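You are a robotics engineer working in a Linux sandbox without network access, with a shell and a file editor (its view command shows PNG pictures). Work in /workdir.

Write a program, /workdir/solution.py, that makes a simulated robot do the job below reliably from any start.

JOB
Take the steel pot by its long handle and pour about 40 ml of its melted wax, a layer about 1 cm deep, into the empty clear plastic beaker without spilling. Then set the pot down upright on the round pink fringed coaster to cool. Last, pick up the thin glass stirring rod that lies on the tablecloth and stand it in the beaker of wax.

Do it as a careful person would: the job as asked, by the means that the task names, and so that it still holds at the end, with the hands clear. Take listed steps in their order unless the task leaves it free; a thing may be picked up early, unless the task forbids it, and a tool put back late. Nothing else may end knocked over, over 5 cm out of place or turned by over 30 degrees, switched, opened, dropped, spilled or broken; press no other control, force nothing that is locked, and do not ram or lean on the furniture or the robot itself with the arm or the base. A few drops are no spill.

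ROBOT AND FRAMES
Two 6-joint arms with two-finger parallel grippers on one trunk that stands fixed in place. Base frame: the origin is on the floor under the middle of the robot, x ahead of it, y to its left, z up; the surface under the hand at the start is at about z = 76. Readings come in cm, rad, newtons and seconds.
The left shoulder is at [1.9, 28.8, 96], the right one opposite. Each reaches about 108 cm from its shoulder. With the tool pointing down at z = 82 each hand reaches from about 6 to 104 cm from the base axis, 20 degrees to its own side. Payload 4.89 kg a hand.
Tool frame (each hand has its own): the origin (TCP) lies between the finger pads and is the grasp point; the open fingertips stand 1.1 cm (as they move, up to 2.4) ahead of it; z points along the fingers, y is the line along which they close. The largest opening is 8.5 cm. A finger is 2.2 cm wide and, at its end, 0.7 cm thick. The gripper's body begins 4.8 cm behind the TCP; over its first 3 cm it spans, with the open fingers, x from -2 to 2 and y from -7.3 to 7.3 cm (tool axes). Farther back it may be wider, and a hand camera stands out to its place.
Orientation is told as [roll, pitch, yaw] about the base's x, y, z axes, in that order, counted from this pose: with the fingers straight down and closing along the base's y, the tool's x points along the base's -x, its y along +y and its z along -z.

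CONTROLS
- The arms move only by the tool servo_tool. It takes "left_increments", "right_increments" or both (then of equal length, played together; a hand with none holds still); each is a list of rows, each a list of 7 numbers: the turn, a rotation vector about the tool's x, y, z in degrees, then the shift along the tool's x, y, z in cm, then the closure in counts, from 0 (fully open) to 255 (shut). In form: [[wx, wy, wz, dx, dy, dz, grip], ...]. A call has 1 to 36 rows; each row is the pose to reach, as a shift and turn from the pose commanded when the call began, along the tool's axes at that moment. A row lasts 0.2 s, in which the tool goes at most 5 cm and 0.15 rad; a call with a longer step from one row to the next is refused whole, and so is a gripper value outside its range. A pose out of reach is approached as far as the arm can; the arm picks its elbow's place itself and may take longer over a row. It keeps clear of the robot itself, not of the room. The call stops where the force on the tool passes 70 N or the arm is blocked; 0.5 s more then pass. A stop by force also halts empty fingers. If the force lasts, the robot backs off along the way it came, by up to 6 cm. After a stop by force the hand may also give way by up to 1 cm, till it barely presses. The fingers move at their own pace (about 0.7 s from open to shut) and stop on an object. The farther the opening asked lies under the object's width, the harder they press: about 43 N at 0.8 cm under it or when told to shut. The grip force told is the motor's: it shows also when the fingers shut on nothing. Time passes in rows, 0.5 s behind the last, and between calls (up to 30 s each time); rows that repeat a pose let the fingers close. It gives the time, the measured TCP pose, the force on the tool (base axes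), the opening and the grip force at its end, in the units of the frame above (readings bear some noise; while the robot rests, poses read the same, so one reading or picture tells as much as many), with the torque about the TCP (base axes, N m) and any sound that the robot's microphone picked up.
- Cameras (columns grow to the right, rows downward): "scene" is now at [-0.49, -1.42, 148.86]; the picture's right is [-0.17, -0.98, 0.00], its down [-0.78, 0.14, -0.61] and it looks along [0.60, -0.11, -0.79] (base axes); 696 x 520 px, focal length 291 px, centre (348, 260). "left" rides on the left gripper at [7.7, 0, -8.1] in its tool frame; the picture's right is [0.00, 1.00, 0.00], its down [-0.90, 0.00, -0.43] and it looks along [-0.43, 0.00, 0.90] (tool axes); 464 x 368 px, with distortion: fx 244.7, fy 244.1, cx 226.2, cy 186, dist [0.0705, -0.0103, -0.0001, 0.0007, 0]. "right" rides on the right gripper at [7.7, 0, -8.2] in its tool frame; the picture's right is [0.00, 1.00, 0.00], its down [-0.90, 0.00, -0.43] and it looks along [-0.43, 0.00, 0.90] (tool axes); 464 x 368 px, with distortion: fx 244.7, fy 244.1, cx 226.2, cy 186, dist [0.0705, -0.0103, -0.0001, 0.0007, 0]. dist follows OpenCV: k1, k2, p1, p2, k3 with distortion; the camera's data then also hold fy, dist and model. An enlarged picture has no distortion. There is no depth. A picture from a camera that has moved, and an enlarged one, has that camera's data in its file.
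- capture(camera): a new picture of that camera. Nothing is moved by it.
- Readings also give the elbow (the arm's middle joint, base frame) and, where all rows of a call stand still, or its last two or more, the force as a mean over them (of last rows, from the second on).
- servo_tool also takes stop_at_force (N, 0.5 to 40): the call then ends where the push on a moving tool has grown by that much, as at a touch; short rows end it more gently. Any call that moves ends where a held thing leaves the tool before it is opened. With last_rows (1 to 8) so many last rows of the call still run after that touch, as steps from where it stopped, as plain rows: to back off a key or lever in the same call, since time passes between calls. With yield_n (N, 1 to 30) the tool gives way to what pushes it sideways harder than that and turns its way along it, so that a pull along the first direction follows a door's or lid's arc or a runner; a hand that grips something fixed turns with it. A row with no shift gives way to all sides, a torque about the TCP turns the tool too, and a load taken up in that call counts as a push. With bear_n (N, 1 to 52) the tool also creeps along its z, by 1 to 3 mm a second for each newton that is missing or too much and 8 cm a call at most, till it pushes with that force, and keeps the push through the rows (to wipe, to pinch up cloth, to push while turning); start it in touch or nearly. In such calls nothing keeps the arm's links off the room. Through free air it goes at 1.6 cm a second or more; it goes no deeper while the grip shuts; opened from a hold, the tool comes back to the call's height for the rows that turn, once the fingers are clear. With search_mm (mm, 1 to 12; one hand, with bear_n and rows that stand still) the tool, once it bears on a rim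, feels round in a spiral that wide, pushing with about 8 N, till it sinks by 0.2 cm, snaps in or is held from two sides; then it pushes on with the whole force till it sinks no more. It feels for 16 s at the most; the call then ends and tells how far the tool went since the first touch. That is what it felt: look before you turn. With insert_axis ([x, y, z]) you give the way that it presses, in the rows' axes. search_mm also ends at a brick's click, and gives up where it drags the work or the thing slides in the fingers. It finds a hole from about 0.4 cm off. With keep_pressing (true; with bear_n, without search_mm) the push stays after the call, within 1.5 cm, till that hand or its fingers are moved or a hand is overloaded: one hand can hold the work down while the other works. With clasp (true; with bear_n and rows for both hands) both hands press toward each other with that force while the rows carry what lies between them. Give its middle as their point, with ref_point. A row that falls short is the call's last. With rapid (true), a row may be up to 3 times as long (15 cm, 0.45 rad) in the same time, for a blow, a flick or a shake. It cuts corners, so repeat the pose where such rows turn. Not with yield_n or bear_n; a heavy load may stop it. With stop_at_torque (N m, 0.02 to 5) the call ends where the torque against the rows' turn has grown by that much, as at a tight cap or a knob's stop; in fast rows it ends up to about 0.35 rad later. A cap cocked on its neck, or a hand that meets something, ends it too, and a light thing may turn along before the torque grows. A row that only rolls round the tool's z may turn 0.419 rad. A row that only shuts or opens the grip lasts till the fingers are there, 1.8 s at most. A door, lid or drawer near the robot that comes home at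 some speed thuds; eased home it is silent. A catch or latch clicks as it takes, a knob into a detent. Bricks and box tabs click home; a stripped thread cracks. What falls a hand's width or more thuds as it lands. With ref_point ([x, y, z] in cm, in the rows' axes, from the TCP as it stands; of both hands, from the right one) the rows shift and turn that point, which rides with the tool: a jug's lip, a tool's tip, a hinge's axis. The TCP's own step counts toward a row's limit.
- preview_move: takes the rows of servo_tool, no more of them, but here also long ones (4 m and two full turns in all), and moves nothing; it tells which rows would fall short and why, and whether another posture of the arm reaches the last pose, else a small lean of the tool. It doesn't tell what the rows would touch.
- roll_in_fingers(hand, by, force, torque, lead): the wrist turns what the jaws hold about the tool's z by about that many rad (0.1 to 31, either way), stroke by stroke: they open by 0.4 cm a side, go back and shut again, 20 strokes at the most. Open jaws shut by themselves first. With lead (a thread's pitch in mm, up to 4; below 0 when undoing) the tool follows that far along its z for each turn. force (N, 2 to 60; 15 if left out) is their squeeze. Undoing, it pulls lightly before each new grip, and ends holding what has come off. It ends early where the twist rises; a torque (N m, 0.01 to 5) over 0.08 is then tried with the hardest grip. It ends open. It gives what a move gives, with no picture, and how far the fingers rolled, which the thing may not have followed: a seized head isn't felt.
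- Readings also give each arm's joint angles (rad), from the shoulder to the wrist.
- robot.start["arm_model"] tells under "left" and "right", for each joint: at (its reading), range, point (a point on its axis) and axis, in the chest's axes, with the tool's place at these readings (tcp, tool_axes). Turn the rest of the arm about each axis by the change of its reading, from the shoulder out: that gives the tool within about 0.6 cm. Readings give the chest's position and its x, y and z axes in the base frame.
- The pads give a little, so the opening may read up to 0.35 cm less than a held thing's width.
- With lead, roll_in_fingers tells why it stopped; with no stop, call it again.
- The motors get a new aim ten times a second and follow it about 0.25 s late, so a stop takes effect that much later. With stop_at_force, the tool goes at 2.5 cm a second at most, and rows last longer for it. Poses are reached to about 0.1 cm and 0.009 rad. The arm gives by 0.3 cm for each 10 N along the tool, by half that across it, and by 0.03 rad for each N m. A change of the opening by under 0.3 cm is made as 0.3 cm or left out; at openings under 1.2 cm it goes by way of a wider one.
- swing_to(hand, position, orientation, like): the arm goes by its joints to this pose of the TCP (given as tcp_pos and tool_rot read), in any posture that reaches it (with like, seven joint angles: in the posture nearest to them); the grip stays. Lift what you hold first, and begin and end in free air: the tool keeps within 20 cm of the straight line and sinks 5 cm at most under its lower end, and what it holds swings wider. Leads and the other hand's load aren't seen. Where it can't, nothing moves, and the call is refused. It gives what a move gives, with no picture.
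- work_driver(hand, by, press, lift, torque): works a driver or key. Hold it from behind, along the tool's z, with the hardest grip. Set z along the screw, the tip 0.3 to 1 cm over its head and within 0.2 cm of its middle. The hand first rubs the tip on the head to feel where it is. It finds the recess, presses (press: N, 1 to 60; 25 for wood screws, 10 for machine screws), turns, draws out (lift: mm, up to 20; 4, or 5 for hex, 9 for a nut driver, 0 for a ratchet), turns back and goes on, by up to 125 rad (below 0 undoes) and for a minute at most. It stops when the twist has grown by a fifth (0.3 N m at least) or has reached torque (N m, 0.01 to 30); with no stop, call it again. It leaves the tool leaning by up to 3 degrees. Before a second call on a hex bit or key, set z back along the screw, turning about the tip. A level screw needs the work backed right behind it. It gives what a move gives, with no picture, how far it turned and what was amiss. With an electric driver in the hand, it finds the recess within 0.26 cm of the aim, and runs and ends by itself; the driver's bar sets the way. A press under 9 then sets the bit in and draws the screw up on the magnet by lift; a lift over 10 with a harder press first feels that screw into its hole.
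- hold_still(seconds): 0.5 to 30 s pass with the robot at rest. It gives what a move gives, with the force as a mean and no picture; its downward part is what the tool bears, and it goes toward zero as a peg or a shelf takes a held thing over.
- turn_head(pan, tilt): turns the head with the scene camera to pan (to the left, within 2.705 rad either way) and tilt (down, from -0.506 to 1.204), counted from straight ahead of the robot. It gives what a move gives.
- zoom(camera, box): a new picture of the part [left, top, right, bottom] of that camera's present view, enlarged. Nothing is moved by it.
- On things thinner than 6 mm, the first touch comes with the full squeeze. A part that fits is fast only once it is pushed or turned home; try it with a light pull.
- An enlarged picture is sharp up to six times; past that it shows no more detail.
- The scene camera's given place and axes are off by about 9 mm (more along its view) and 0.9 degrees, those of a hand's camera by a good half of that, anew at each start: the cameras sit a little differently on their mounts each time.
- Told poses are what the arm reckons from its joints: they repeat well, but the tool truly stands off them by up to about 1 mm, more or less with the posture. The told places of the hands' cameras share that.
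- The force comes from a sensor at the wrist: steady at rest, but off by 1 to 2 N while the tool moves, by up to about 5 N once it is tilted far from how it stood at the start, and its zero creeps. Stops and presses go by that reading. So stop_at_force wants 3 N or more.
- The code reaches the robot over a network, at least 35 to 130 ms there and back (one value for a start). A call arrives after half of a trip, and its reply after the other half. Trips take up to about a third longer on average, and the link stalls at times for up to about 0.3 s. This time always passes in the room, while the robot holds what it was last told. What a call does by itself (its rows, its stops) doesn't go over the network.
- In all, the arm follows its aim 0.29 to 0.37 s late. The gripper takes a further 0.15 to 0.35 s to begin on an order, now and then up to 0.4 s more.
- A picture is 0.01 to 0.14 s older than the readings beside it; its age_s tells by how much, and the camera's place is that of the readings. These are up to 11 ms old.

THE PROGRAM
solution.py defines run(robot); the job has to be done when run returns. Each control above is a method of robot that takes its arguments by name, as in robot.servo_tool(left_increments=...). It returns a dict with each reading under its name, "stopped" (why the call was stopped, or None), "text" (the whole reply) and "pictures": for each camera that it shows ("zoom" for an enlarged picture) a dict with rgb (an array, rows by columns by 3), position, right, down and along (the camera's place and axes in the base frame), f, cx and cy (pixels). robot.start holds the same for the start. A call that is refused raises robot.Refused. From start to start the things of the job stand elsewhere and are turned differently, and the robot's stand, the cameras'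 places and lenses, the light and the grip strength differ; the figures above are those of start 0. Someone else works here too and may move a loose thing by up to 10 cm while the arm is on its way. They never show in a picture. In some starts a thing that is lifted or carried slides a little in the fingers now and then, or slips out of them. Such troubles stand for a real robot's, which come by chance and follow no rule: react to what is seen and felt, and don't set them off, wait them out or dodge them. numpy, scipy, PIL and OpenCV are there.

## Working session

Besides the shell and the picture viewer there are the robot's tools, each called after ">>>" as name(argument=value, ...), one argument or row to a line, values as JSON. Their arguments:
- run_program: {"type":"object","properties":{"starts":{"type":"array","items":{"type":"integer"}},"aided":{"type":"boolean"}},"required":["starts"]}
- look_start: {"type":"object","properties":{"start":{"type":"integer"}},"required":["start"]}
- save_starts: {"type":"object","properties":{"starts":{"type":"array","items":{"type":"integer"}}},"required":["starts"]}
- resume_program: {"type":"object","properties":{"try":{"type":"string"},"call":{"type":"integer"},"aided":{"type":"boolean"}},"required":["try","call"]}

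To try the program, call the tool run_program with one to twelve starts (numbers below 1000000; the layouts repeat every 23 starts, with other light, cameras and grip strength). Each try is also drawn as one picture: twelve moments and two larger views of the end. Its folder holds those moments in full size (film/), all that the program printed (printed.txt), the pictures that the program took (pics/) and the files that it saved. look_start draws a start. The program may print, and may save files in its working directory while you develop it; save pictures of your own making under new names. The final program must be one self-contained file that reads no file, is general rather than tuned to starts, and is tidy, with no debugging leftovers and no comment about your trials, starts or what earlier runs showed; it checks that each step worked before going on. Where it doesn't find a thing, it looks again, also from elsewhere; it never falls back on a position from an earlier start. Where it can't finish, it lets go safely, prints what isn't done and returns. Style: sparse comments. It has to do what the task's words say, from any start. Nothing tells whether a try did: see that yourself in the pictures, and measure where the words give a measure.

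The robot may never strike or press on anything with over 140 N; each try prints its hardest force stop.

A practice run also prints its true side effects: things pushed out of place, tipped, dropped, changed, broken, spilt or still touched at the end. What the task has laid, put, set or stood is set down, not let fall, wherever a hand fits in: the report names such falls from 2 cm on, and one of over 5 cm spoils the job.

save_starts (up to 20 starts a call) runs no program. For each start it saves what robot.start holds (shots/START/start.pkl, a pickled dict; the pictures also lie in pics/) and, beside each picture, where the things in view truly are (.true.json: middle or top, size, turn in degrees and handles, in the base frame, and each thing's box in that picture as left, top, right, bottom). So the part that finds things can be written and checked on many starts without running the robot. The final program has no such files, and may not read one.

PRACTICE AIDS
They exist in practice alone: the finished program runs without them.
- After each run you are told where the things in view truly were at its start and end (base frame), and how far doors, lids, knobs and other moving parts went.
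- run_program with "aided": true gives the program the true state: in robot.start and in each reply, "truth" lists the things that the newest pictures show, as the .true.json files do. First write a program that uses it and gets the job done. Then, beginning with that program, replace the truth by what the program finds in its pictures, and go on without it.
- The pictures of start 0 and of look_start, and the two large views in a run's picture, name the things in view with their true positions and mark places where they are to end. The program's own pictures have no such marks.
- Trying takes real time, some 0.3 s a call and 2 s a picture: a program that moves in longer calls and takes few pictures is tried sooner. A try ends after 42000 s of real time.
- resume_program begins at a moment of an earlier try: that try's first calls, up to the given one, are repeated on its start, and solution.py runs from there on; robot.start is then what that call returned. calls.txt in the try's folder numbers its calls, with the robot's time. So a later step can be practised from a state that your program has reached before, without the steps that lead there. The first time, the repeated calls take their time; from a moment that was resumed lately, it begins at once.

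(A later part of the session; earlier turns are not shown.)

>>> run_program(
  starts=[1,3,5,11,19,22],
  aided=true,
)

```text
start 1: the program crashed; ended at 134 s after 85 calls; force stops 0; side effects: none; picture: runs/013_start1/film.png
truly, at the start (base frame, cm): melting pot middle [83.2, 17.4, 86.4], turned -109.0 degrees; plastic beaker middle [81.8, -0.5, 81.6], turned -132.0 degrees; fringed coaster middle [55.6, -1.1, 76.2], turned -50.0 degrees; glass stirring rod middle [48.0, -18.0, 76.2], turned -90.0 degrees; wax beaker top [81.8, -0.5, 77.5], turned -132.0 degrees; power strip switch middle [66.9, 31.2, 79.0], turned to 12.0 degrees (shut -12.0, open 12.0); empty tealight tin middle [82.5, 35.6, 86.8], turned -93.0 degrees; hot plate plug middle [75.0, 31.3, 79.0], turned -90.0 degrees; empty tealight tin middle [81.3, 35.2, 84.7], turned -74.0 degrees; empty tealight tin middle [85.1, 34.5, 87.2], turned -80.0 degrees; empty tealight tin middle [80.3, 37.2, 84.0], turned -91.0 degrees; power strip middle [71.3, 31.3, 77.4], turned -90.0 degrees; empty tealight tin middle [80.0, 39.6, 85.5], turned -90.0 degrees; hot plate cord middle [68.8, 25.7, 74.9]; empty tealight tin middle [79.9, 42.8, 87.0], turned -107.0 degrees; empty tealight tin middle [87.9, 36.5, 87.8], turned -76.0 degrees
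truly, at the end (base frame, cm): melting pot middle [50.7, -0.2, 79.6], turned -101.0 degrees; plastic beaker middle [81.8, -0.5, 81.6], turned -132.0 degrees; fringed coaster middle [55.6, -1.1, 76.2], turned -50.0 degrees; glass stirring rod middle [48.0, -18.0, 76.2], turned -90.0 degrees; wax beaker top [81.8, -0.5, 77.5], turned -132.0 degrees; power strip switch middle [66.9, 31.2, 79.0], turned to 12.0 degrees (shut -12.0, open 12.0); empty tealight tin middle [79.9, 42.8, 87.0], turned -107.0 degrees; paper tissue middle [72.4, -15.2, 76.5], its own corners [[73.8, -10.4, 76.2], [73.4, -10.4, 76.2], [73.4, -10.4, 76.3], [73.8, -10.5, 76.4]], 28% lying open; paper tissue middle [73.1, -16.4, 76.7], its own corners [[73.5, -11.4, 76.6], [73.1, -11.4, 76.6], [73.1, -11.4, 76.7], [73.5, -11.5, 76.7]], 29% lying open; empty tealight tin middle [80.0, 39.6, 85.5], turned -90.0 degrees; paper tissue middle [72.3, -13.7, 76.2], its own corners [[74.5, -9.2, 76.0], [74.1, -9.1, 76.1], [74.0, -9.1, 76.1], [74.4, -9.3, 76.2]], 29% lying open
truly, parts that move: power strip switch turns from -12 (shut) to 12 (open) degrees: 12 at the start, 12 to 12 on the way, 12 at the end; heat dial turns from 0 (shut) to 180 (open) degrees: 0 at the start, 0 to 0 on the way, 0 at the end
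.1, -0.1] tilt 0.7/1 slide [0.2, -0.4, 0.2] [-0.04, -0.02, -0.01] w 0.44
[76] pour
[84]   fit_held_pot 0.81 err [-0.1, 0.1, -0.1] tilt 1.0/1 slide [0.5, 0.1, -1.4] [0.13, 0.12, -0.05] w 0.44
[84]  find beaker 0.649 err [0.0, -0.0, -0.1] 0.0 
[89]  find beaker 0.639 err [-0.0, 0.1, -0.1] 0.0 
[91]   fit_held_pot 0.82 err [-0.2, 0.2, 0.0] tilt 0.1/1 slide [0.7, 0.1, -1.0] [-0.04, 0.11, 0.06] w 0.44
[94]   fit_held_pot 0.80 err [-0.1, 0.1, 0.1] tilt 19.8/20 slide [0.5, 0.3, -0.5] [0.08, 0.0, 0.14] w 0.44
[94]  find beaker 0.643 err [-0.0, 0.1, -0.1] 0.0 
[99] pour -> 1.2
1.2
[99] set_pot_on_coaster
[104]  find coaster 0.103 err [-0.1, 0.2, -0.1] 0.0 
[104] standing_place
[104] standing_place -> (-10, 10)
[110]   fit_held_pot 0.86 err [0.0, 0.0, -0.0] tilt 10.0/10 slide [0.3, -0.0, 2.8] [0.45, 0.38, -0.03] w 0.44
[110]  find coaster 0.097 err [0.0, 0.1, -0.1] 0.0 
[113]   fit_held_pot 0.87 err [0.0, 0.1, -0.0] tilt 10.4/10 slide [0.3, 0.6, 2.8] [0.5, 0.36, 0.01] w 0.48
[113]  find coaster 0.074 err [-0.3, 0.2, -0.1] 0.0 
[113] release_pot
[125] pot_on_coaster
[125]  find pot 0.836 err [-0.0, 0.1, -0.1] -0.3 
[125]  find coaster 0.014 err [10.8, -7.7, -0.1] 0.0 (under pot) 
[125] pot_on_coaster -> True
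[133]   ! right None miss [-0.35, 2.96, -0.74] 0.4 at [43.65, -27.04, 107.18] F [0.5, 2.4, -1.0]
[134]   ! right None miss [-0.15, 2.82, -0.73] 0.5 at [43.85, -27.18, 107.19] F [1.0, 1.5, -0.9]
[134] wall 351 cpu 25 {'melting pot': ([50.7, -0.2, 79.6], -101.0, 0), 'plastic beaker': ([81.8, -0.5, 81.6], -132.0, 0), 'fringed coaster': ([55.6, -1.1, 76.2], -50.0, 0), 'glass stirring rod': ([48.0, -18.0, 76.2], -90.0, 90)}
Traceback (most recent call last):
  File "solution.py", line 1152, in run
    try: _run(robot)
         ~~~~^^^^^^^
  File "solution.py", line 1052, in run
    job.stand_rod()
    ~~~~~~~~~~~~~^^
  File "solution.py", line 1029, in stand_rod
    self.rig.move("right", frame([44, -30, self.table + 32], self.rig.tool("right")[:3, :3]))
    ~~~~~~~~~~~~~^^^^^^^^^^^^^^^^^^^^^^^^^^^^^^^^^^^^^^^^^^^^^^^^^^^^^^^^^^^^^^^^^^^^^^^^^^^^
  File "solution.py", line 574, in move
    raise Unfinished(f"the {hand} arm did not get where it had to go ({self.state['stopped']})")
<run_path>.Unfinished: the right arm did not get where it had to go (None)

start 3: the program crashed; ended at 131 s after 85 calls; force stops 0; side effects: none; picture: runs/013_start3/film.png
truly, at the start (base frame, cm): melting pot middle [78.2, 22.4, 86.4], turned -109.0 degrees; plastic beaker middle [76.8, 4.5, 81.6], turned -132.0 degrees; fringed coaster middle [42.8, 15.2, 76.2], turned -174.0 degrees; glass stirring rod middle [43.0, -13.0, 76.2], turned -90.0 degrees; wax beaker top [76.8, 4.5, 77.5], turned -132.0 degrees; empty tealight tin middle [77.5, 40.6, 86.8], turned -93.0 degrees; empty tealight tin middle [80.1, 39.5, 87.2], turned -80.0 degrees; empty tealight tin middle [76.3, 40.2, 84.7], turned -74.0 degrees; power strip switch middle [61.9, 36.3, 79.0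], turned to 12.0 degrees (shut -12.0, open 12.0); hot plate plug middle [70.0, 36.3, 79.0], turned -90.0 degrees; empty tealight tin middle [75.3, 42.2, 84.0], turned -91.0 degrees; empty tealight tin middle [75.0, 44.6, 85.5], turned -90.0 degrees; empty tealight tin middle [74.9, 47.8, 87.0], turned -107.0 degrees; empty tealight tin middle [82.9, 41.5, 87.8], turned -76.0 degrees; power strip middle [66.3, 36.3, 77.4], turned -90.0 degrees; empty tealight tin middle [78.6, 45.2, 86.0], turned 172.0 degrees
truly, at the end (base frame, cm): melting pot middle [38.2, 16.3, 79.6], turned -102.0 degrees; plastic beaker middle [76.8, 4.5, 81.6], turned -132.0 degrees; fringed coaster middle [42.8, 15.2, 76.2], turned -174.0 degrees; glass stirring rod middle [43.0, -13.0, 76.2], turned -90.0 degrees; wax beaker top [76.8, 4.5, 77.5], turned -132.0 degrees; power strip switch middle [61.9, 36.3, 79.0], turned to 12.0 degrees (shut -12.0, open 12.0); empty tealight tin middle [74.9, 47.8, 87.0], turned -107.0 degrees; empty tealight tin middle [75.0, 44.6, 85.5], turned -90.0 degrees; empty tealight tin middle [77.5, 40.6, 86.8], turned -93.0 degrees; hot plate plug middle [70.0, 36.3, 79.0], turned -90.0 degrees; power strip middle [66.3, 36.3, 77.4], turned -90.0 degrees; empty tealight tin middle [80.1, 39.5, 87.2], turned -80.0 degrees; paper tissue middle [68.1, -11.3, 76.7], its own corners [[68.5, -6.4, 76.6], [68.1, -6.4, 76.6], [68.1, -6.4, 76.7], [68.5, -6.4, 76.7]], 29% lying open; empty tealight tin middle [78.6, 45.2, 86.0], turned 172.0 degrees; paper tissue middle [67.4, -10.2, 76.5], its own corners [[68.8, -5.4, 76.2], [68.4, -5.3, 76.2], [68.4, -5.4, 76.3], [68.8, -5.5, 76.4]], 28% lying open; paper tissue middle [67.3, -8.7, 76.2], its own corners [[69.5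, -4.2, 76.0], [69.1, -4.1, 76.1], [69.0, -4.1, 76.1], [69.4, -4.3, 76.2]], 29% lying open
truly, parts that move: power strip switch turns from -12 (shut) to 12 (open) degrees: 12 at the start, 12 to 12 on the way, 12 at the end; heat dial turns from 0 (shut) to 180 (open) degrees: 0 at the start, 0 to 0 on the way, 0 at the end
0, -0.0] tilt 0.4/1 slide [-0.0, -0.1, -0.9] [0.12, 0.06, -0.02] w 0.44
[74] pour
[81]   fit_held_pot 0.81 err [0.0, 0.0, 0.0] tilt 0.6/1 slide [0.1, -0.2, 2.2] [0.37, -0.56, -0.03] w 0.44
[81]  find beaker 0.628 err [-0.0, 0.1, -0.1] 0.0 
[85]  find beaker 0.615 err [0.1, -0.2, -0.1] 0.0 
[87]   fit_held_pot 0.77 err [0.2, 0.0, -0.1] tilt 1.0/1 slide [0.8, -0.0, 2.5] [0.43, -0.5, -0.02] w 0.44
[90]   fit_held_pot 0.82 err [0.0, -0.0, 0.1] tilt 20.6/21 slide [0.5, -0.4, 2.9] [0.28, -0.66, 0.08] w 0.44
[90]  find beaker 0.616 err [-0.0, 0.0, 0.0] 0.0 
[94] pour -> 1.2
1.2
[94] set_pot_on_coaster
[100]  find coaster 0.081 err [-0.1, 0.1, -0.0] 0.0 
[100] standing_place
[100] standing_place -> (-10, 10)
[107]   fit_held_pot 0.85 err [0.1, 0.1, -0.1] tilt 10.3/10 slide [-0.0, -0.6, 2.3] [0.36, -0.49, -0.02] w 0.44
[107]  find coaster 0.063 err [-0.0, 0.2, -0.0] 0.0 
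[110]   fit_held_pot 0.81 err [0.2, 0.0, -0.1] tilt 10.3/10 slide [-0.1, -0.6, 2.1] [0.4, -0.47, -0.08] w 0.44
[110]  find coaster 0.095 err [0.1, 0.1, -0.0] 0.0 
[110] release_pot
[122] pot_on_coaster
[122]  find pot 0.860 err [0.0, 0.1, -0.0] 0.2 
[122]  find coaster 0.017 err [9.2, 1.2, -0.0] 0.0 (under pot) 
[122] pot_on_coaster -> True
[130]   ! right None miss [-1.86, 4.51, -0.97] 0.3 at [42.14, -25.49, 106.99] F [0.5, 3.3, 1.8]
[131]   ! right None miss [-1.66, 4.29, -0.88] 0.3 at [42.34, -25.71, 107.08] F [-0.1, 3.3, 1.3]
[131] wall 329 cpu 23 {'melting pot': ([38.2, 16.3, 79.6], -102.0, 0), 'plastic beaker': ([76.8, 4.5, 81.6], -132.0, 0), 'fringed coaster': ([42.8, 15.2, 76.2], -174.0, 0), 'glass stirring rod': ([43.0, -13.0, 76.2], -90.0, 90)}
Traceback (most recent call last):
  File "solution.py", line 1152, in run
    try: _run(robot)
         ~~~~^^^^^^^
  File "solution.py", line 1052, in run
    job.stand_rod()
    ~~~~~~~~~~~~~^^
  File "solution.py", line 1029, in stand_rod
    self.rig.move("right", frame([44, -30, self.table + 32], self.rig.tool("right")[:3, :3]))
    ~~~~~~~~~~~~~^^^^^^^^^^^^^^^^^^^^^^^^^^^^^^^^^^^^^^^^^^^^^^^^^^^^^^^^^^^^^^^^^^^^^^^^^^^^
  File "solution.py", line 574, in move
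    raise Unfinished(f"the {hand} arm did not get where it had to go ({self.state['stopped']})")
<run_path>.Unfinished: the right arm did not get where it had to go (None)

start 5: the program crashed; ended at 128 s after 85 calls; force stops 0; side effects: none; picture: runs/013_start5/film.png
truly, at the start (base frame, cm): melting pot middle [83.2, 17.4, 86.4], turned -109.0 degrees; plastic beaker middle [81.8, -0.5, 81.6], turned -132.0 degrees; fringed coaster middle [53.6, -10.4, 76.2], turned -6.0 degrees; glass stirring rod middle [48.0, -18.0, 76.2], turned -90.0 degrees; wax beaker top [81.8, -0.5, 77.5], turned -132.0 degrees; power strip switch middle [66.9, 31.2, 79.0], turned to 12.0 degrees (shut -12.0, open 12.0); empty tealight tin middle [82.5, 35.6, 86.8], turned -93.0 degrees; empty tealight tin middle [79.9, 42.8, 87.0], turned -107.0 degrees; empty tealight tin middle [80.0, 39.6, 85.5], turned -90.0 degrees; empty tealight tin middle [81.3, 35.2, 84.7], turned -74.0 degrees; hot plate plug middle [75.0, 31.3, 79.0], turned -90.0 degrees; empty tealight tin middle [80.3, 37.2, 84.0], turned -91.0 degrees; paper tissue middle [72.4, -15.2, 76.5], its own corners [[73.8, -10.4, 76.2], [73.4, -10.4, 76.2], [73.4, -10.4, 76.3], [73.8, -10.5, 76.4]], 28% lying open; paper tissue middle [73.1, -16.4, 76.7], its own corners [[73.5, -11.4, 76.6], [73.1, -11.4, 76.6], [73.1, -11.4, 76.7], [73.5, -11.5, 76.7]], 29% lying open; empty tealight tin middle [85.1, 34.5, 87.2], turned -80.0 degrees; power strip middle [71.3, 31.3, 77.4], turned -90.0 degrees
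truly, at the end (base frame, cm): melting pot middle [49.0, -8.9, 79.6], turned -101.0 degrees; plastic beaker middle [81.8, -0.5, 81.6], turned -132.0 degrees; fringed coaster middle [53.6, -10.4, 76.2], turned -6.0 degrees; glass stirring rod middle [48.0, -18.0, 76.2], turned -90.0 degrees; wax beaker top [81.8, -0.5, 77.5], turned -132.0 degrees; power strip switch middle [66.9, 31.2, 79.0], turned to 12.0 degrees (shut -12.0, open 12.0); empty tealight tin middle [79.9, 42.8, 87.0], turned -107.0 degrees; paper tissue middle [72.4, -15.2, 76.5], its own corners [[73.8, -10.4, 76.2], [73.4, -10.4, 76.2], [73.4, -10.4, 76.3], [73.8, -10.5, 76.4]], 28% lying open; paper tissue middle [73.1, -16.4, 76.7], its own corners [[73.5, -11.4, 76.6], [73.1, -11.4, 76.6], [73.1, -11.4, 76.7], [73.5, -11.5, 76.7]], 29% lying open; paper tissue middle [72.3, -13.7, 76.2], its own corners [[74.5, -9.2, 76.0], [74.1, -9.1, 76.1], [74.0, -9.1, 76.1], [74.4, -9.3, 76.2]], 29% lying open; empty tealight tin middle [80.0, 39.6, 85.5], turned -90.0 degrees
truly, parts that move: power strip switch turns from -12 (shut) to 12 (open) degrees: 12 at the start, 12 to 12 on the way, 12 at the end; heat dial turns from 0 (shut) to 180 (open) degrees: 0 at the start, 0 to 0 on the way, 0 at the end
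82 err [0.0, 0.1, 0.1] tilt 0.5/1 slide [0.1, -0.3, 0.3] [-0.1, -0.1, -0.05] w 0.44
[73] pour
[81]   fit_held_pot 0.80 err [0.0, 0.1, -0.2] tilt 0.7/0 slide [0.6, 0.4, -0.3] [0.51, 0.5, -0.15] w 0.44
[81]  find beaker 0.649 err [0.1, 0.0, -0.0] 0.0 
[85]  find beaker 0.633 err [0.1, -0.0, -0.0] 0.0 
[87]   fit_held_pot 0.79 err [0.1, 0.1, -0.2] tilt 1.0/0 slide [0.9, 0.7, 0.5] [0.53, 0.5, -0.2] w 0.48
[90]   fit_held_pot 0.83 err [-0.1, 0.2, 0.0] tilt 20.9/21 slide [0.3, 0.7, 0.6] [0.36, 0.46, 0.09] w 0.48
[90]  find beaker 0.626 err [0.2, -0.1, -0.1] 0.0 
[95] pour -> 1.2
1.2
[95] set_pot_on_coaster
[99]  find coaster 0.098 err [0.1, 0.1, -0.2] 0.0 
[99] standing_place
[99] standing_place -> (-10, 10)
[105]   fit_held_pot 0.85 err [0.0, 0.1, -0.1] tilt 9.7/9 slide [0.3, 0.5, -0.1] [0.49, 0.49, -0.1] w 0.48
[105]  find coaster 0.097 err [0.0, 0.0, -0.2] 0.0 
[108]   fit_held_pot 0.85 err [0.1, 0.2, -0.0] tilt 10.2/10 slide [0.6, 0.5, 0.2] [0.44, 0.47, 0.04] w 0.48
[108]  find coaster 0.039 err [-0.1, 0.5, -0.2] 0.0 BAD 
[108] release_pot
[120] pot_on_coaster
[120]  find pot 0.829 err [0.1, 0.1, -0.1] -0.3 
[120]  find coaster 0.015 err [1.3, 11.3, -0.2] 0.0 (under pot) 
[120] pot_on_coaster -> True
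[127]   ! right None miss [-1.76, 5.31, -2.32] 0.2 at [42.24, -24.69, 105.53] F [5.0, -2.4, 0.2]
[128]   ! right None miss [-1.57, 5.05, -2.2] 0.2 at [42.43, -24.95, 105.65] F [4.5, -1.5, 0.2]
[128] wall 290 cpu 24 {'melting pot': ([49.0, -8.9, 79.6], -101.0, 0), 'plastic beaker': ([81.8, -0.5, 81.6], -132.0, 0), 'fringed coaster': ([53.6, -10.4, 76.2], -6.0, 0), 'glass stirring rod': ([48.0, -18.0, 76.2], -90.0, 90)}
Traceback (most recent call last):
  File "solution.py", line 1152, in run
    try: _run(robot)
         ~~~~^^^^^^^
  File "solution.py", line 1052, in run
    job.stand_rod()
    ~~~~~~~~~~~~~^^
  File "solution.py", line 1029, in stand_rod
    self.rig.move("right", frame([44, -30, self.table + 32], self.rig.tool("right")[:3, :3]))
    ~~~~~~~~~~~~~^^^^^^^^^^^^^^^^^^^^^^^^^^^^^^^^^^^^^^^^^^^^^^^^^^^^^^^^^^^^^^^^^^^^^^^^^^^^
  File "solution.py", line 574, in move
    raise Unfinished(f"the {hand} arm did not get where it had to go ({self.state['stopped']})")
<run_path>.Unfinished: the right arm did not get where it had to go (None)

start 11: the program crashed; ended at 129 s after 80 calls; force stops 0; side effects: none; picture: runs/013_start11/film.png
truly, at the start (base frame, cm): melting pot middle [78.2, 17.4, 86.4], turned -109.0 degrees; plastic beaker middle [76.8, -0.5, 81.6], turned -132.0 degrees; fringed coaster middle [37.7, 1.8, 76.2], turned -6.0 degrees; glass stirring rod middle [43.0, -18.0, 76.2], turned -90.0 degrees; wax beaker top [76.8, -0.5, 77.5], turned -132.0 degrees; paper tissue middle [67.4, -15.2, 76.5], its own corners [[68.8, -10.4, 76.2], [68.4, -10.4, 76.2], [68.4, -10.4, 76.3], [68.8, -10.5, 76.4]], 28% lying open; paper tissue middle [68.1, -16.4, 76.7], its own corners [[68.5, -11.4, 76.6], [68.1, -11.4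, 76.6], [68.1, -11.4, 76.7], [68.5, -11.5, 76.7]], 29% lying open; power strip switch middle [61.9, 31.2, 79.0], turned to 12.0 degrees (shut -12.0, open 12.0); paper tissue middle [67.3, -13.7, 76.2], its own corners [[69.5, -9.2, 76.0], [69.1, -9.1, 76.1], [69.0, -9.1, 76.1], [69.4, -9.3, 76.2]], 29% lying open; empty tealight tin middle [77.5, 35.6, 86.8], turned -93.0 degrees; empty tealight tin middle [74.9, 42.8, 87.0], turned -107.0 degrees; empty tealight tin middle [76.3, 35.2, 84.7], turned -74.0 degrees; empty tealight tin middle [75.0, 39.6, 85.5], turned -90.0 degrees; empty tealight tin middle [80.1, 34.5, 87.2], turned -80.0 degrees; empty tealight tin middle [75.3, 37.2, 84.0], turned -91.0 degrees; hot plate plug middle [70.0, 31.3, 79.0], turned -90.0 degrees
truly, at the end (base frame, cm): melting pot middle [34.5, 2.0, 79.6], turned -94.0 degrees; plastic beaker middle [76.8, -0.5, 81.6], turned -132.0 degrees; fringed coaster middle [37.7, 1.8, 76.2], turned -6.0 degrees; glass stirring rod middle [43.0, -18.0, 76.2], turned -90.0 degrees; wax beaker top [76.8, -0.5, 77.5], turned -132.0 degrees; power strip switch middle [61.9, 31.2, 79.0], turned to 12.0 degrees (shut -12.0, open 12.0); hot plate cord middle [63.8, 25.7, 74.9]; power strip middle [66.3, 31.3, 77.4], turned -90.0 degrees; hot plate plug middle [70.0, 31.3, 79.0], turned -90.0 degrees
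truly, parts that move: power strip switch turns from -12 (shut) to 12 (open) degrees: 12 at the start, 12 to 12 on the way, 12 at the end; heat dial turns from 0 (shut) to 180 (open) degrees: 0 at the start, 0 to 0 on the way, 0 at the end
.5, 4.4, -3.3] [-0.79, 0.22, 0.03] w 0.68
[79] pour
[87]   fit_held_pot 0.63 err [-0.0, -0.1, 0.0] tilt 3.4/4 slide [2.2, 7.1, -0.8] [0.01, -0.1, 0.03] w 0.71
[87]  find beaker 0.666 err [0.0, -0.0, 0.0] 0.0 
[92]  find beaker 0.644 err [-0.0, 0.0, 0.1] 0.0 
[94]   fit_held_pot 0.56 err [-0.0, -0.2, 0.0] tilt 1.4/1 slide [3.3, 5.9, 2.3] [-0.04, -0.63, -0.18] w 0.71
[98]   fit_held_pot 0.20 err [-1.1, -0.2, 1.3] tilt 23.2/21 slide [0.4, 0.7, 12.0] [-1.11, -0.58, 0.0] w 0.68
[98]  find beaker 0.548 err [0.0, 0.0, 0.1] 0.0 
[102] pour -> 1.2
1.2
[102] set_pot_on_coaster
[108]  find coaster 0.096 err [-0.0, 0.1, 0.0] 0.0 
[108] standing_place
[108] standing_place -> (0, 10)
[116]   fit_held_pot 0.71 err [0.0, -0.2, 0.0] tilt 13.1/12 slide [0.7, 7.8, 12.0] [0.19, 0.19, -0.15] w 0.68
[116]  find coaster 0.094 err [0.1, 0.0, 0.0] 0.0 
[119]   fit_held_pot 0.69 err [-0.0, -0.1, -0.0] tilt 10.1/9 slide [0.8, 7.8, 12.7] [0.27, 0.21, -0.14] w 0.68
[119]  find coaster 0.073 err [-0.2, -0.1, 0.0] 0.0 
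[119] release_pot
[128]   ! right None miss [1.94, 1.91, 0.02] 0.2 at [23.22, -0.59, 83.32] F [-1.9, 2.9, -2.0]
[129]   ! right None miss [1.83, 1.81, 0.03] 0.2 at [23.11, -0.69, 83.33] F [-2.1, 2.4, -2.3]
[129] wall 371 cpu 23 {'melting pot': ([33.8, 2.5, 85.0], -89.0, 9), 'plastic beaker': ([76.8, -0.5, 81.6], -132.0, 0), 'fringed coaster': ([37.7, 1.8, 76.2], -6.0, 0), 'glass stirring rod': ([43.0, -18.0, 76.2], -90.0, 90)}
Traceback (most recent call last):
  File "solution.py", line 1152, in run
    try: _run(robot)
         ~~~~^^^^^^^
  File "solution.py", line 1050, in run
    job.set_pot_on_coaster()
    ~~~~~~~~~~~~~~~~~~~~~~^^
  File "solution.py", line 1127, in g
    r=f(self,*a,**k)
  File "solution.py", line 942, in set_pot_on_coaster
    self.release_pot(self.on_coaster(yaw), lean)
    ~~~~~~~~~~~~~~~~^^^^^^^^^^^^^^^^^^^^^^^^^^^^
  File "solution.py", line 1127, in g
    r=f(self,*a,**k)
  File "solution.py", line 924, in release_pot
    rig.move("right", drawn_back(around, 5.5), 1.2)
    ~~~~~~~~^^^^^^^^^^^^^^^^^^^^^^^^^^^^^^^^^^^^^^^
  File "solution.py", line 574, in move
    raise Unfinished(f"the {hand} arm did not get where it had to go ({self.state['stopped']})")
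<run_path>.Unfinished: the right arm did not get where it had to go (None)

start 19: the program ran to its end; ended at 236 s after 159 calls; force stops 0; side effects: none; picture: runs/013_start19/film.png
truly, at the start (base frame, cm): melting pot middle [83.2, 12.4, 86.4], turned -109.0 degrees; plastic beaker middle [81.8, -5.5, 81.6], turned -132.0 degrees; fringed coaster middle [48.0, -11.3, 76.2], turned -75.0 degrees; glass stirring rod middle [48.0, -23.0, 76.2], turned -90.0 degrees; wax beaker top [81.8, -5.5, 77.5], turned -132.0 degrees; power strip switch middle [66.9, 26.2, 79.0], turned to 12.0 degrees (shut -12.0, open 12.0); hot plate plug middle [75.0, 26.3, 79.0], turned -90.0 degrees; power strip middle [71.3, 26.3, 77.4], turned -90.0 degrees; empty tealight tin middle [82.5, 30.6, 86.8], turned -93.0 degrees; empty tealight tin middle [81.3, 30.2, 84.7], turned -74.0 degrees; empty tealight tin middle [79.9, 37.8, 87.0], turned -107.0 degrees; empty tealight tin middle [80.0, 34.6, 85.5], turned -90.0 degrees; empty tealight tin middle [80.3, 32.2, 84.0], turned -91.0 degrees; hot plate cord middle [68.8, 20.7, 74.9]; empty tealight tin middle [85.1, 29.5, 87.2], turned -80.0 degrees
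truly, at the end (base frame, cm): melting pot middle [44.2, -7.9, 79.6], turned -121.0 degrees; plastic beaker middle [81.8, -5.5, 81.6], turned -132.0 degrees; fringed coaster middle [48.0, -11.3, 76.2], turned -75.0 degrees; glass stirring rod middle [83.1, -4.4, 84.2], turned 146.0 degrees; wax beaker top [81.8, -5.5, 77.5], turned -132.0 degrees; empty tealight tin middle [79.9, 37.8, 87.0], turned -107.0 degrees; power strip switch middle [66.9, 26.2, 79.0], turned to 12.0 degrees (shut -12.0, open 12.0)
truly, parts that move: power strip switch turns from -12 (shut) to 12 (open) degrees: 12 at the start, 12 to 12 on the way, 12 at the end; heat dial turns from 0 (shut) to 180 (open) degrees: 0 at the start, 0 to 0 on the way, 0 at the end
 find coaster 0.092 err [-0.1, 0.0, 0.0] 0.0 
[108] release_pot
[120] pot_on_coaster
[120]  find pot 0.849 err [-0.1, 0.0, 0.0] -0.6 
[120]  find coaster 0.014 err [3.6, 11.3, 0.0] 0.0 (under pot) 
[120] pot_on_coaster -> True
[131] take_rod
[133]  find rod 0.839 err [-0.1, 0.0, 0.0] 0.0 
[140]  find rod 0.697 err [-0.1, -0.0, 0.0] -0.1 
[142]  find rod 0.694 err [-0.0, -0.0, 0.0] 0.1 
[149]   ! right stopped in row 11 (right hand): the force on the tool changed by as much as was asked; the commanded pose now lies on the row's line, as far along as the tool got miss [0.03, 0.04, 0.67] 0.1 at [41.05, -22.99, 78.62] F [-0.5, -0.8, 1.2]
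[151]   grip 255 w 0.47 tcp [41.0, -23.08, 78.73] F [-1.0, -0.3, 1.0]
[153] put_rod_in_beaker
[155]   ! right stopped in row 5 (right hand): the held thing left the tool; the commanded pose is now the measured one miss [0.02, 0.08, -0.05] 0.0 at [41.03, -23.01, 90.43] F [-0.5, -0.4, 0.2]
the rod slipped out of the fingers
[169] rod_in_beaker
[169]  find beaker 0.587 err [-0.2, -0.1, -0.0] 0.0 
[169]   find_standing_rod 0.07 err [33.7, 19.3, 8.0] tilt 35.6/90 w 0.0
[169] rod_in_beaker -> False
[169]  find rod 0.854 err [-0.1, 0.0, 0.0] 0.3 
[169] take_rod
[176]  find rod 0.934 err [-0.1, 0.0, 0.0] 0.3 
[184]  find rod 0.629 err [-0.1, 0.0, 0.0] 0.2 
[186]  find rod 0.674 err [0.0, -0.0, 0.0] 0.3 
[192]   ! right stopped in row 11 (right hand): the force on the tool changed by as much as was asked; the commanded pose now lies on the row's line, as far along as the tool got miss [0.01, 0.04, 0.68] 0.0 at [41.04, -23.14, 78.63] F [-0.4, -0.6, 1.0]
[195]   grip 255 w 0.44 tcp [41.04, -23.14, 78.76] F [-0.6, -0.8, 0.8]
[197] put_rod_in_beaker
[199]  find beaker 0.573 err [-0.1, -0.1, -0.0] 0.0 
[211]   fit_held_rod 0.69 err [-0.1, 0.1, -0.1] tilt 21.6/21 change [-0.0, -0.4, -0.0] [-0.01, 0.03, -0.04] w 0.44
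[211]  find beaker 0.575 err [-0.1, -0.0, -0.0] 0.0 
[216]   fit_held_rod 0.51 err [-0.1, -0.0, -0.1] tilt 22.4/22 change [0.0, 0.1, -0.0] [-0.0, -0.03, -0.0] w 0.44
[223]   grip 164 w 2.99 tcp [83.67, -4.01, 92.42] F [-0.7, -0.3, 1.1]
[230] rod_in_beaker
[230]  find beaker 0.552 err [-0.1, -0.1, 0.0] 0.0 
[230]   find_standing_rod 0.58 err [-0.2, 0.1, 0.1] tilt 35.5/34 w 2.99
[230] rod_in_beaker -> True
[236] wall 496 cpu 35 {'melting pot': ([44.2, -7.9, 79.6], -121.0, 0), 'plastic beaker': ([81.8, -5.5, 81.6], -132.0, 0), 'fringed coaster': ([48.0, -11.3, 76.2], -75.0, 0), 'glass stirring rod': ([83.1, -4.4, 84.2], 146.0, 34)}

start 22: the program crashed; ended at 128 s after 85 calls; force stops 0; side effects: none; picture: runs/013_start22/film.png
truly, at the start (base frame, cm): melting pot middle [83.2, 22.4, 86.4], turned -109.0 degrees; plastic beaker middle [81.8, 4.5, 81.6], turned -132.0 degrees; fringed coaster middle [64.0, 13.3, 76.2], turned -67.0 degrees; glass stirring rod middle [48.0, -13.0, 76.2], turned -90.0 degrees; wax beaker top [81.8, 4.5, 77.5], turned -132.0 degrees; empty tealight tin middle [79.9, 47.8, 87.0], turned -107.0 degrees; empty tealight tin middle [82.5, 40.6, 86.8], turned -93.0 degrees; empty tealight tin middle [80.0, 44.6, 85.5], turned -90.0 degrees; empty tealight tin middle [81.3, 40.2, 84.7], turned -74.0 degrees; empty tealight tin middle [85.1, 39.5, 87.2], turned -80.0 degrees; empty tealight tin middle [80.3, 42.2, 84.0], turned -91.0 degrees; power strip switch middle [66.9, 36.3, 79.0], turned to 12.0 degrees (shut -12.0, open 12.0); empty tealight tin middle [81.8, 48.3, 85.7], turned -103.0 degrees; empty tealight tin middle [83.6, 45.2, 86.0], turned 172.0 degrees; empty tealight tin middle [87.9, 41.5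, 87.8], turned -76.0 degrees; hot plate plug middle [75.0, 36.3, 79.0], turned -90.0 degrees
truly, at the end (base frame, cm): melting pot middle [59.3, 14.4, 79.6], turned -101.0 degrees; plastic beaker middle [81.8, 4.5, 81.6], turned -132.0 degrees; fringed coaster middle [64.0, 13.3, 76.2], turned -67.0 degrees; glass stirring rod middle [48.0, -13.0, 76.2], turned -90.0 degrees; wax beaker top [81.8, 4.5, 77.5], turned -132.0 degrees; empty tealight tin middle [79.9, 47.8, 87.0], turned -107.0 degrees; power strip middle [71.3, 36.3, 77.4], turned -90.0 degrees; empty tealight tin middle [82.5, 40.6, 86.8], turned -93.0 degrees; paper tissue middle [73.1, -11.3, 76.7], its own corners [[73.5, -6.4, 76.6], [73.1, -6.4, 76.6], [73.1, -6.4, 76.7], [73.5, -6.4, 76.7]], 29% lying open; paper tissue middle [72.4, -10.2, 76.5], its own corners [[73.8, -5.4, 76.2], [73.4, -5.3, 76.2], [73.4, -5.4, 76.3], [73.8, -5.5, 76.4]], 28% lying open; hot plate plug middle [75.0, 36.3, 79.0], turned -90.0 degrees
truly, parts that move: power strip switch turns from -12 (shut) to 12 (open) degrees: 12 at the start, 12 to 12 on the way, 12 at the end; heat dial turns from 0 (shut) to 180 (open) degrees: 0 at the start, 0 to 0 on the way, 0 at the end
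0.1, 0.0, 0.0] tilt 0.7/1 slide [0.2, -0.2, 0.0] [0.01, -0.05, 0.16] w 0.44
[73] pour
[80]   fit_held_pot 0.80 err [-0.0, -0.0, 0.1] tilt 0.5/1 slide [0.1, -0.3, -0.4] [-0.01, -0.0, 0.13] w 0.44
[80]  find beaker 0.609 err [-0.0, 0.0, 0.1] 0.0 
[85]  find beaker 0.605 err [0.0, 0.1, 0.1] 0.0 
[87]   fit_held_pot 0.74 err [-0.5, 0.0, 0.4] tilt 1.3/0 slide [1.3, -0.2, 0.6] [-0.38, -0.27, 0.43] w 0.44
[90]   fit_held_pot 0.81 err [-0.0, -0.0, 0.2] tilt 21.4/21 slide [0.2, -0.3, 0.7] [-0.05, -0.25, 0.25] w 0.44
[90]  find beaker 0.612 err [0.0, 0.1, 0.0] 0.0 
[94] pour -> 1.2
1.2
[94] set_pot_on_coaster
[99]  find coaster 0.098 err [-0.1, 0.2, 0.1] 0.0 
[99] standing_place
[99] standing_place -> (-10, 10)
[104]   fit_held_pot 0.82 err [0.0, 0.1, 0.1] tilt 9.9/10 slide [0.1, -0.7, -0.0] [0.05, -0.07, 0.08] w 0.44
[104]  find coaster 0.097 err [-0.2, 0.3, 0.1] 0.0 
[107]   fit_held_pot 0.83 err [-0.1, 0.1, 0.1] tilt 10.5/10 slide [-0.1, -0.5, -0.0] [-0.03, -0.08, 0.14] w 0.44
[107]  find coaster 0.084 err [-0.1, 0.2, 0.1] 0.0 
[107] release_pot
[119] pot_on_coaster
[119]  find pot 0.846 err [0.0, 0.1, -0.0] 0.0 
[119]  find coaster 0.020 err [9.8, -11.3, 0.1] 0.0 (under pot) 
[119] pot_on_coaster -> True
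[127]   ! right None miss [0.44, 3.38, -0.69] 0.0 at [44.44, -26.62, 107.39] F [2.2, -0.4, -0.8]
[128]   ! right None miss [0.51, 3.27, -0.71] 0.4 at [44.51, -26.73, 107.37] F [2.1, -0.8, -0.7]
[128] wall 308 cpu 24 {'melting pot': ([59.3, 14.4, 79.6], -101.0, 0), 'plastic beaker': ([81.8, 4.5, 81.6], -132.0, 0), 'fringed coaster': ([64.0, 13.3, 76.2], -67.0, 0), 'glass stirring rod': ([48.0, -13.0, 76.2], -90.0, 90)}
Traceback (most recent call last):
  File "solution.py", line 1152, in run
    try: _run(robot)
         ~~~~^^^^^^^
  File "solution.py", line 1052, in run
    job.stand_rod()
    ~~~~~~~~~~~~~^^
  File "solution.py", line 1029, in stand_rod
    self.rig.move("right", frame([44, -30, self.table + 32], self.rig.tool("right")[:3, :3]))
    ~~~~~~~~~~~~~^^^^^^^^^^^^^^^^^^^^^^^^^^^^^^^^^^^^^^^^^^^^^^^^^^^^^^^^^^^^^^^^^^^^^^^^^^^^
  File "solution.py", line 574, in move
    raise Unfinished(f"the {hand} arm did not get where it had to go ({self.state['stopped']})")
<run_path>.Unfinished: the right arm did not get where it had to go (None)
```

```bash
cd /workdir; ls; wc -l src/* dev/wrap.py; cat dev/mk.sh; cat src/1_core.py
```

```text
dev
pics
runs
shots
solution.py
src
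start0
view
  256 src/1_core.py
  251 src/2_see.py
  122 src/3_rig.py
  424 src/4_job.py
  102 dev/wrap.py
 1155 total
#!/bin/bash
# mk.sh skip_pour override
cd /workdir; cat src/1_core.py src/2_see.py src/3_rig.py src/4_job.py > solution.py
if [ -n "$1" ]; then sed "s/@SKIP@/$1/; s/@OVER@/$2/" dev/wrap.py >> solution.py; fi
python3 -c "import solution"; python3 -m pyflakes solution.py 2>/dev/null | head
"""Pour 40 ml of wax into the beaker, set the pot on the coaster, stand the glass rod in the beaker.

The right hand does the work; the left hand's camera and the head's camera watch it.
Lengths are in cm, angles in degrees, poses are 4 x 4 matrices in the base frame.
"""
import copy

import cv2
import numpy as np
from numpy.linalg import inv, norm
from scipy.optimize import least_squares, minimize
from scipy.spatial.transform import Rotation

X, Y, Z = np.eye(3)


class Unfinished(Exception):
    pass


class Slipped(Unfinished):
    pass


def unit(v):
    return v / (norm(v, axis=-1, keepdims=True) + 1e-12)


def frame(position=(0, 0, 0), axes=np.eye(3)):
    pose = np.eye(4)
    pose[:3, :3], pose[:3, 3] = axes, position
    return pose


def shift(x, y, z):
    return frame((x, y, z))


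def turn(axis, degrees):
    return frame(axes=Rotation.from_rotvec(axis * np.radians(degrees)).as_matrix())


def offset(v):
    return frame(v[3:], Rotation.from_rotvec(v[:3], degrees=True).as_matrix())


def rotation_of(pose):
    return Rotation.from_matrix(pose[:3, :3]).as_rotvec(degrees=True)


def place(pose, points):
    return points @ pose[:3, :3].T + pose[:3, 3]


def heading(v):
    return np.degrees(np.arctan2(v[1], v[0]))


def tilt_of(pose):
    return np.degrees(np.arccos(np.clip(pose[2, 2], -1, 1)))


def raised(pose, by):
    return shift(0, 0, by) @ pose


def at_height(pose, z):
    return raised(pose, z - pose[2, 3])


def gap(points, others):
    """The least distance, seen from above, between two sets of points."""
    return norm(np.reshape(points, (-1, 1, 3))[..., :2] - np.reshape(others, (-1, 3))[:, :2], axis=-1).min()


def circle(radius, z, count):
    a = np.linspace(0, 2 * np.pi, count, endpoint=False)
    return np.c_[radius * np.cos(a), radius * np.sin(a), np.full(count, float(z))]


def grid(box, z, step):
    x, y = np.meshgrid(np.arange(box[0], box[1], step), np.arange(box[2], box[3], step), indexing="ij")
    return np.stack([x, y, np.full_like(x, z)], -1)


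def box_around(point, reach):
    return point[0] - reach, point[0] + reach, point[1] - reach, point[1] + reach


def blur(image, sigma):
    return cv2.GaussianBlur(image, (0, 0), sigma)


DOWN = frame(axes=np.diag([-1.0, 1.0, -1.0]))
LEVEL = frame(axes=np.array([Y, Z, X]).T)
WORK_AREA = (26, 102, -46, 38)
OPEN, SHUT = 0, 255
FINGERTIP = 2.4

# The pot's frame: origin under the bowl's middle, x from the handle to the bowl.
POT_HANDLE = shift(-12.4, 0, 5.76) @ turn(Y, 3.8)
POT_LIP = np.array([0, 6.3, 6.3])
POT_FOOT = 4.5
PLATE_HEIGHT, SLICE_HEIGHT = 7.2, 1.1
BEAKER_HEIGHT, BEAKER_FLOOR, BEAKER_INNER, BEAKER_OUTER = 9.1, 0.4, 3.2, 3.7
COASTER_HEIGHT = 0.4
ROD_LENGTH, ROD_RADIUS = 16.0, 0.25
WAX_DEPTH = 1.2


def closure(width):
    return int(255 * (1 - width / 8.5))


# ---------------------------------------------------------------- cameras

class View:
    """A picture and its camera. `fix` corrects the camera's seat on its mount."""

    def __init__(self, picture, camera, fix, hidden=()):
        self.camera, self.rgb = camera, np.ascontiguousarray(picture["rgb"])
        u, _, vt = np.linalg.svd(np.array([picture["right"], picture["down"], picture["along"]], float).T)
        self.told = frame(picture["position"], u @ vt)
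        self.focal = np.array([picture["f"], picture.get("fy", picture["f"])], float)
        self.centre = np.array([picture["cx"], picture["cy"]], float) - 0.5
        self.lens = np.array(picture.get("dist", np.zeros(5)), float)
        self.size = np.array(self.rgb.shape[1::-1])
        self.hidden, self.cache = list(hidden), {}
        self.correct(fix)

    def correct(self, fix):
        pose = self.told @ offset(fix)
        self.position, self.axes = pose[:3, 3], pose[:3, :3]

    def distort(self, n):
        k1, k2, p1, p2 = self.lens[:4]
        x, y = n[..., 0], n[..., 1]
        r2 = np.minimum(x * x + y * y, 3.0)
        s = 1 + k1 * r2 + k2 * r2 * r2
        return np.stack([x * s + 2 * p1 * x * y + p2 * (r2 + 2 * x * x),
                         y * s + 2 * p2 * x * y + p1 * (r2 + 2 * y * y)], -1)

    def project(self, points):
        q = (points - self.position) @ self.axes
        n = q[..., :2] / np.maximum(q[..., 2:], 0.05)
        return (self.distort(n) if self.lens.any() else n) * self.focal + self.centre

    def on_plane(self, pixels, z):
        seen = (pixels - self.centre) / self.focal
        n = seen.copy()
        for _ in range(6):
            n += seen - self.distort(n)
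        rays = np.concatenate([n, np.ones_like(n[..., :1])], -1) @ self.axes.T
        return self.position + rays * (z - self.position[2]) / rays[..., 2:]

    def at(self, image, pixels):
        maps = np.clip(pixels, -99, 9999).astype(np.float32).reshape(-1, pixels.shape[-2], 2)
        values = cv2.remap(image, maps, None, cv2.INTER_LINEAR)
        return values.reshape(pixels.shape[:-1] + image.shape[2:])

    def sample(self, image, points):
        return self.at(image, self.project(points))

    def log(self):
        return np.log(self.rgb.astype(np.float32) + 20)

    def without(self, blocks):
        view = copy.copy(self)
        view.hidden, view.cache = self.hidden + blocks, {}
        return view

    def free(self):
        """1 where neither a hand nor the pot hides the view."""
        mask = np.ones(self.rgb.shape[:2], np.float32)
        for points in self.hidden:
            if ((points - self.position) @ self.axes[:, 2]).min() > 0.5:
                hull = cv2.convexHull(np.clip(self.project(points), -20000, 20000).astype(np.int32))
                cv2.fillConvexPoly(mask, hull, 0)
        return mask

    def edges(self, sigma):
        """The edges' doubled direction, at a strength that saturates, and the free mask."""
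        if sigma not in self.cache:
            smooth = blur(self.log(), sigma)
            gx, gy = (cv2.Sobel(smooth, -1, i, 1 - i) * sigma / 8 for i in (1, 0))
            a, b, power = (blur(g.mean(2), 0.5 * sigma) for g in (gx * gx - gy * gy, 2 * gx * gy, gx * gx + gy * gy))
            strength, free = np.sqrt(power + 1e-9), self.free()
            weight = free / (strength * (strength + 0.005))
            self.cache[sigma] = np.dstack([a * weight, b * weight, free]).astype(np.float32)
        return self.cache[sigma]


def hand_blocks(width):
    """Corner points of blocks that cover the fingers at this opening, the wrist and the camera, in the tool frame."""
    def block(half, corners):
        return np.array([(x, y, z) for x in (-half, half) for y, z in corners])
    gap, tip = width / 2, 2.45 - 1.2 * (width / 8.5) ** 3
    pad = block(1.25, [(gap - 0.15, tip), (gap + 0.9, tip), (gap + 2.2, tip - 4.2), (gap - 0.15, tip - 4.2)])
    link = block(2.0, [(gap + 0.3, tip - 4), (gap + 2.7, tip - 4), (max(6.3, gap + 3.1), -6), (1, -6)])
    wrist = np.r_[circle(4.2, -7, 12), circle(4.2, -29, 12)]
    camera = np.r_[circle(2.4, -7, 8), circle(2.4, -12, 8)] + 8 * X
    return [points * [1, side, 1] for points in (pad, link) for side in (1, -1)] + [wrist, camera]


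def cloth_matches(a, b, points, step, reach):
    """Pixels of the two views that show the same patches of the tablecloth."""
    flat, usable = [], []
    for view in (a, b):
        grey = view.sample(view.log().mean(2) * view.free(), points)
        usable.append(cv2.erode((grey > np.log(70)).astype(np.uint8), np.ones((5, 5))))
        flat.append(blur(grey, 0.8) - blur(grey, 4))
    half, span = int(2.4 / step), int(reach / step)
    both, pairs = half + span, []
    for i in range(both, points.shape[0] - both, 2 * half):
        for j in range(both, points.shape[1] - both, 2 * half):
            patch = np.s_[i - half:i + half + 1, j - half:j + half + 1]
            if usable[0][patch].mean() < 0.97 or usable[1][patch].mean() < 0.9 or flat[0][patch].std() < 0.02:
                continue
            m = cv2.matchTemplate(flat[1][i - both:i + both + 1, j - both:j + both + 1], flat[0][patch],
                                  cv2.TM_CCOEFF_NORMED)
            u, v = np.unravel_index(m.argmax(), m.shape)
            if m[u, v] > 0.75 and 0 < min(u, v) and max(u, v) < 2 * span:
                du, dv = ((c[2] - c[0]) / (4 * c[1] - 2 * c[0] - 2 * c[2] + 1e-9)
                          for c in (m[u - 1:u + 2, v], m[u, v - 1:v + 2]))
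                pairs.append([points[i, j], points[i, j] + step * np.array([u + du - span, v + dv - span, 0])])
    pairs = np.reshape(pairs, (-1, 2, 3))
    return a.project(pairs[:, 0]), b.project(pairs[:, 1])


def calibrate(views, box, table):
    """The mount corrections and the table's height that make all views of the cloth agree."""
    cameras = sorted({view.camera for view in views})
    x = np.r_[np.zeros(6 * len(cameras)), table]

    def fixes(x):
        return dict(zip(cameras, x[:-1].reshape(-1, 6)))

    def gaps(x):
        for view in views:
            view.correct(fixes(x)[view.camera])
        return np.concatenate([(b.project(a.on_plane(pa, x[-1])) - pb).ravel() * 250 / b.focal[0]
                               for a, b, pa, pb in links])

    for step, reach, scales in ((0.25, 5.0, (5, 1)), (0.15, 0.9, (0.3,))):
        points = grid(box, x[-1], step)
        links = [(a, b, *cloth_matches(a, b, points, step, reach)) for i, a in enumerate(views) for b in views[i + 1:]
                 if b.camera != "scene" or a.camera != "scene"]
        links = [link for link in links if len(link[2]) >= 4]
        if {view.camera for link in links for view in link[:2]} != set(cameras):
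            return None
        for scale in scales:
            x = least_squares(lambda x: np.r_[gaps(x), 0.3 * x[:-1]], x, loss="cauchy", f_scale=scale, max_nfev=25).x
        error = np.median(np.abs(gaps(x)))
    return (fixes(x), x[-1]) if error < 0.5 else None
```

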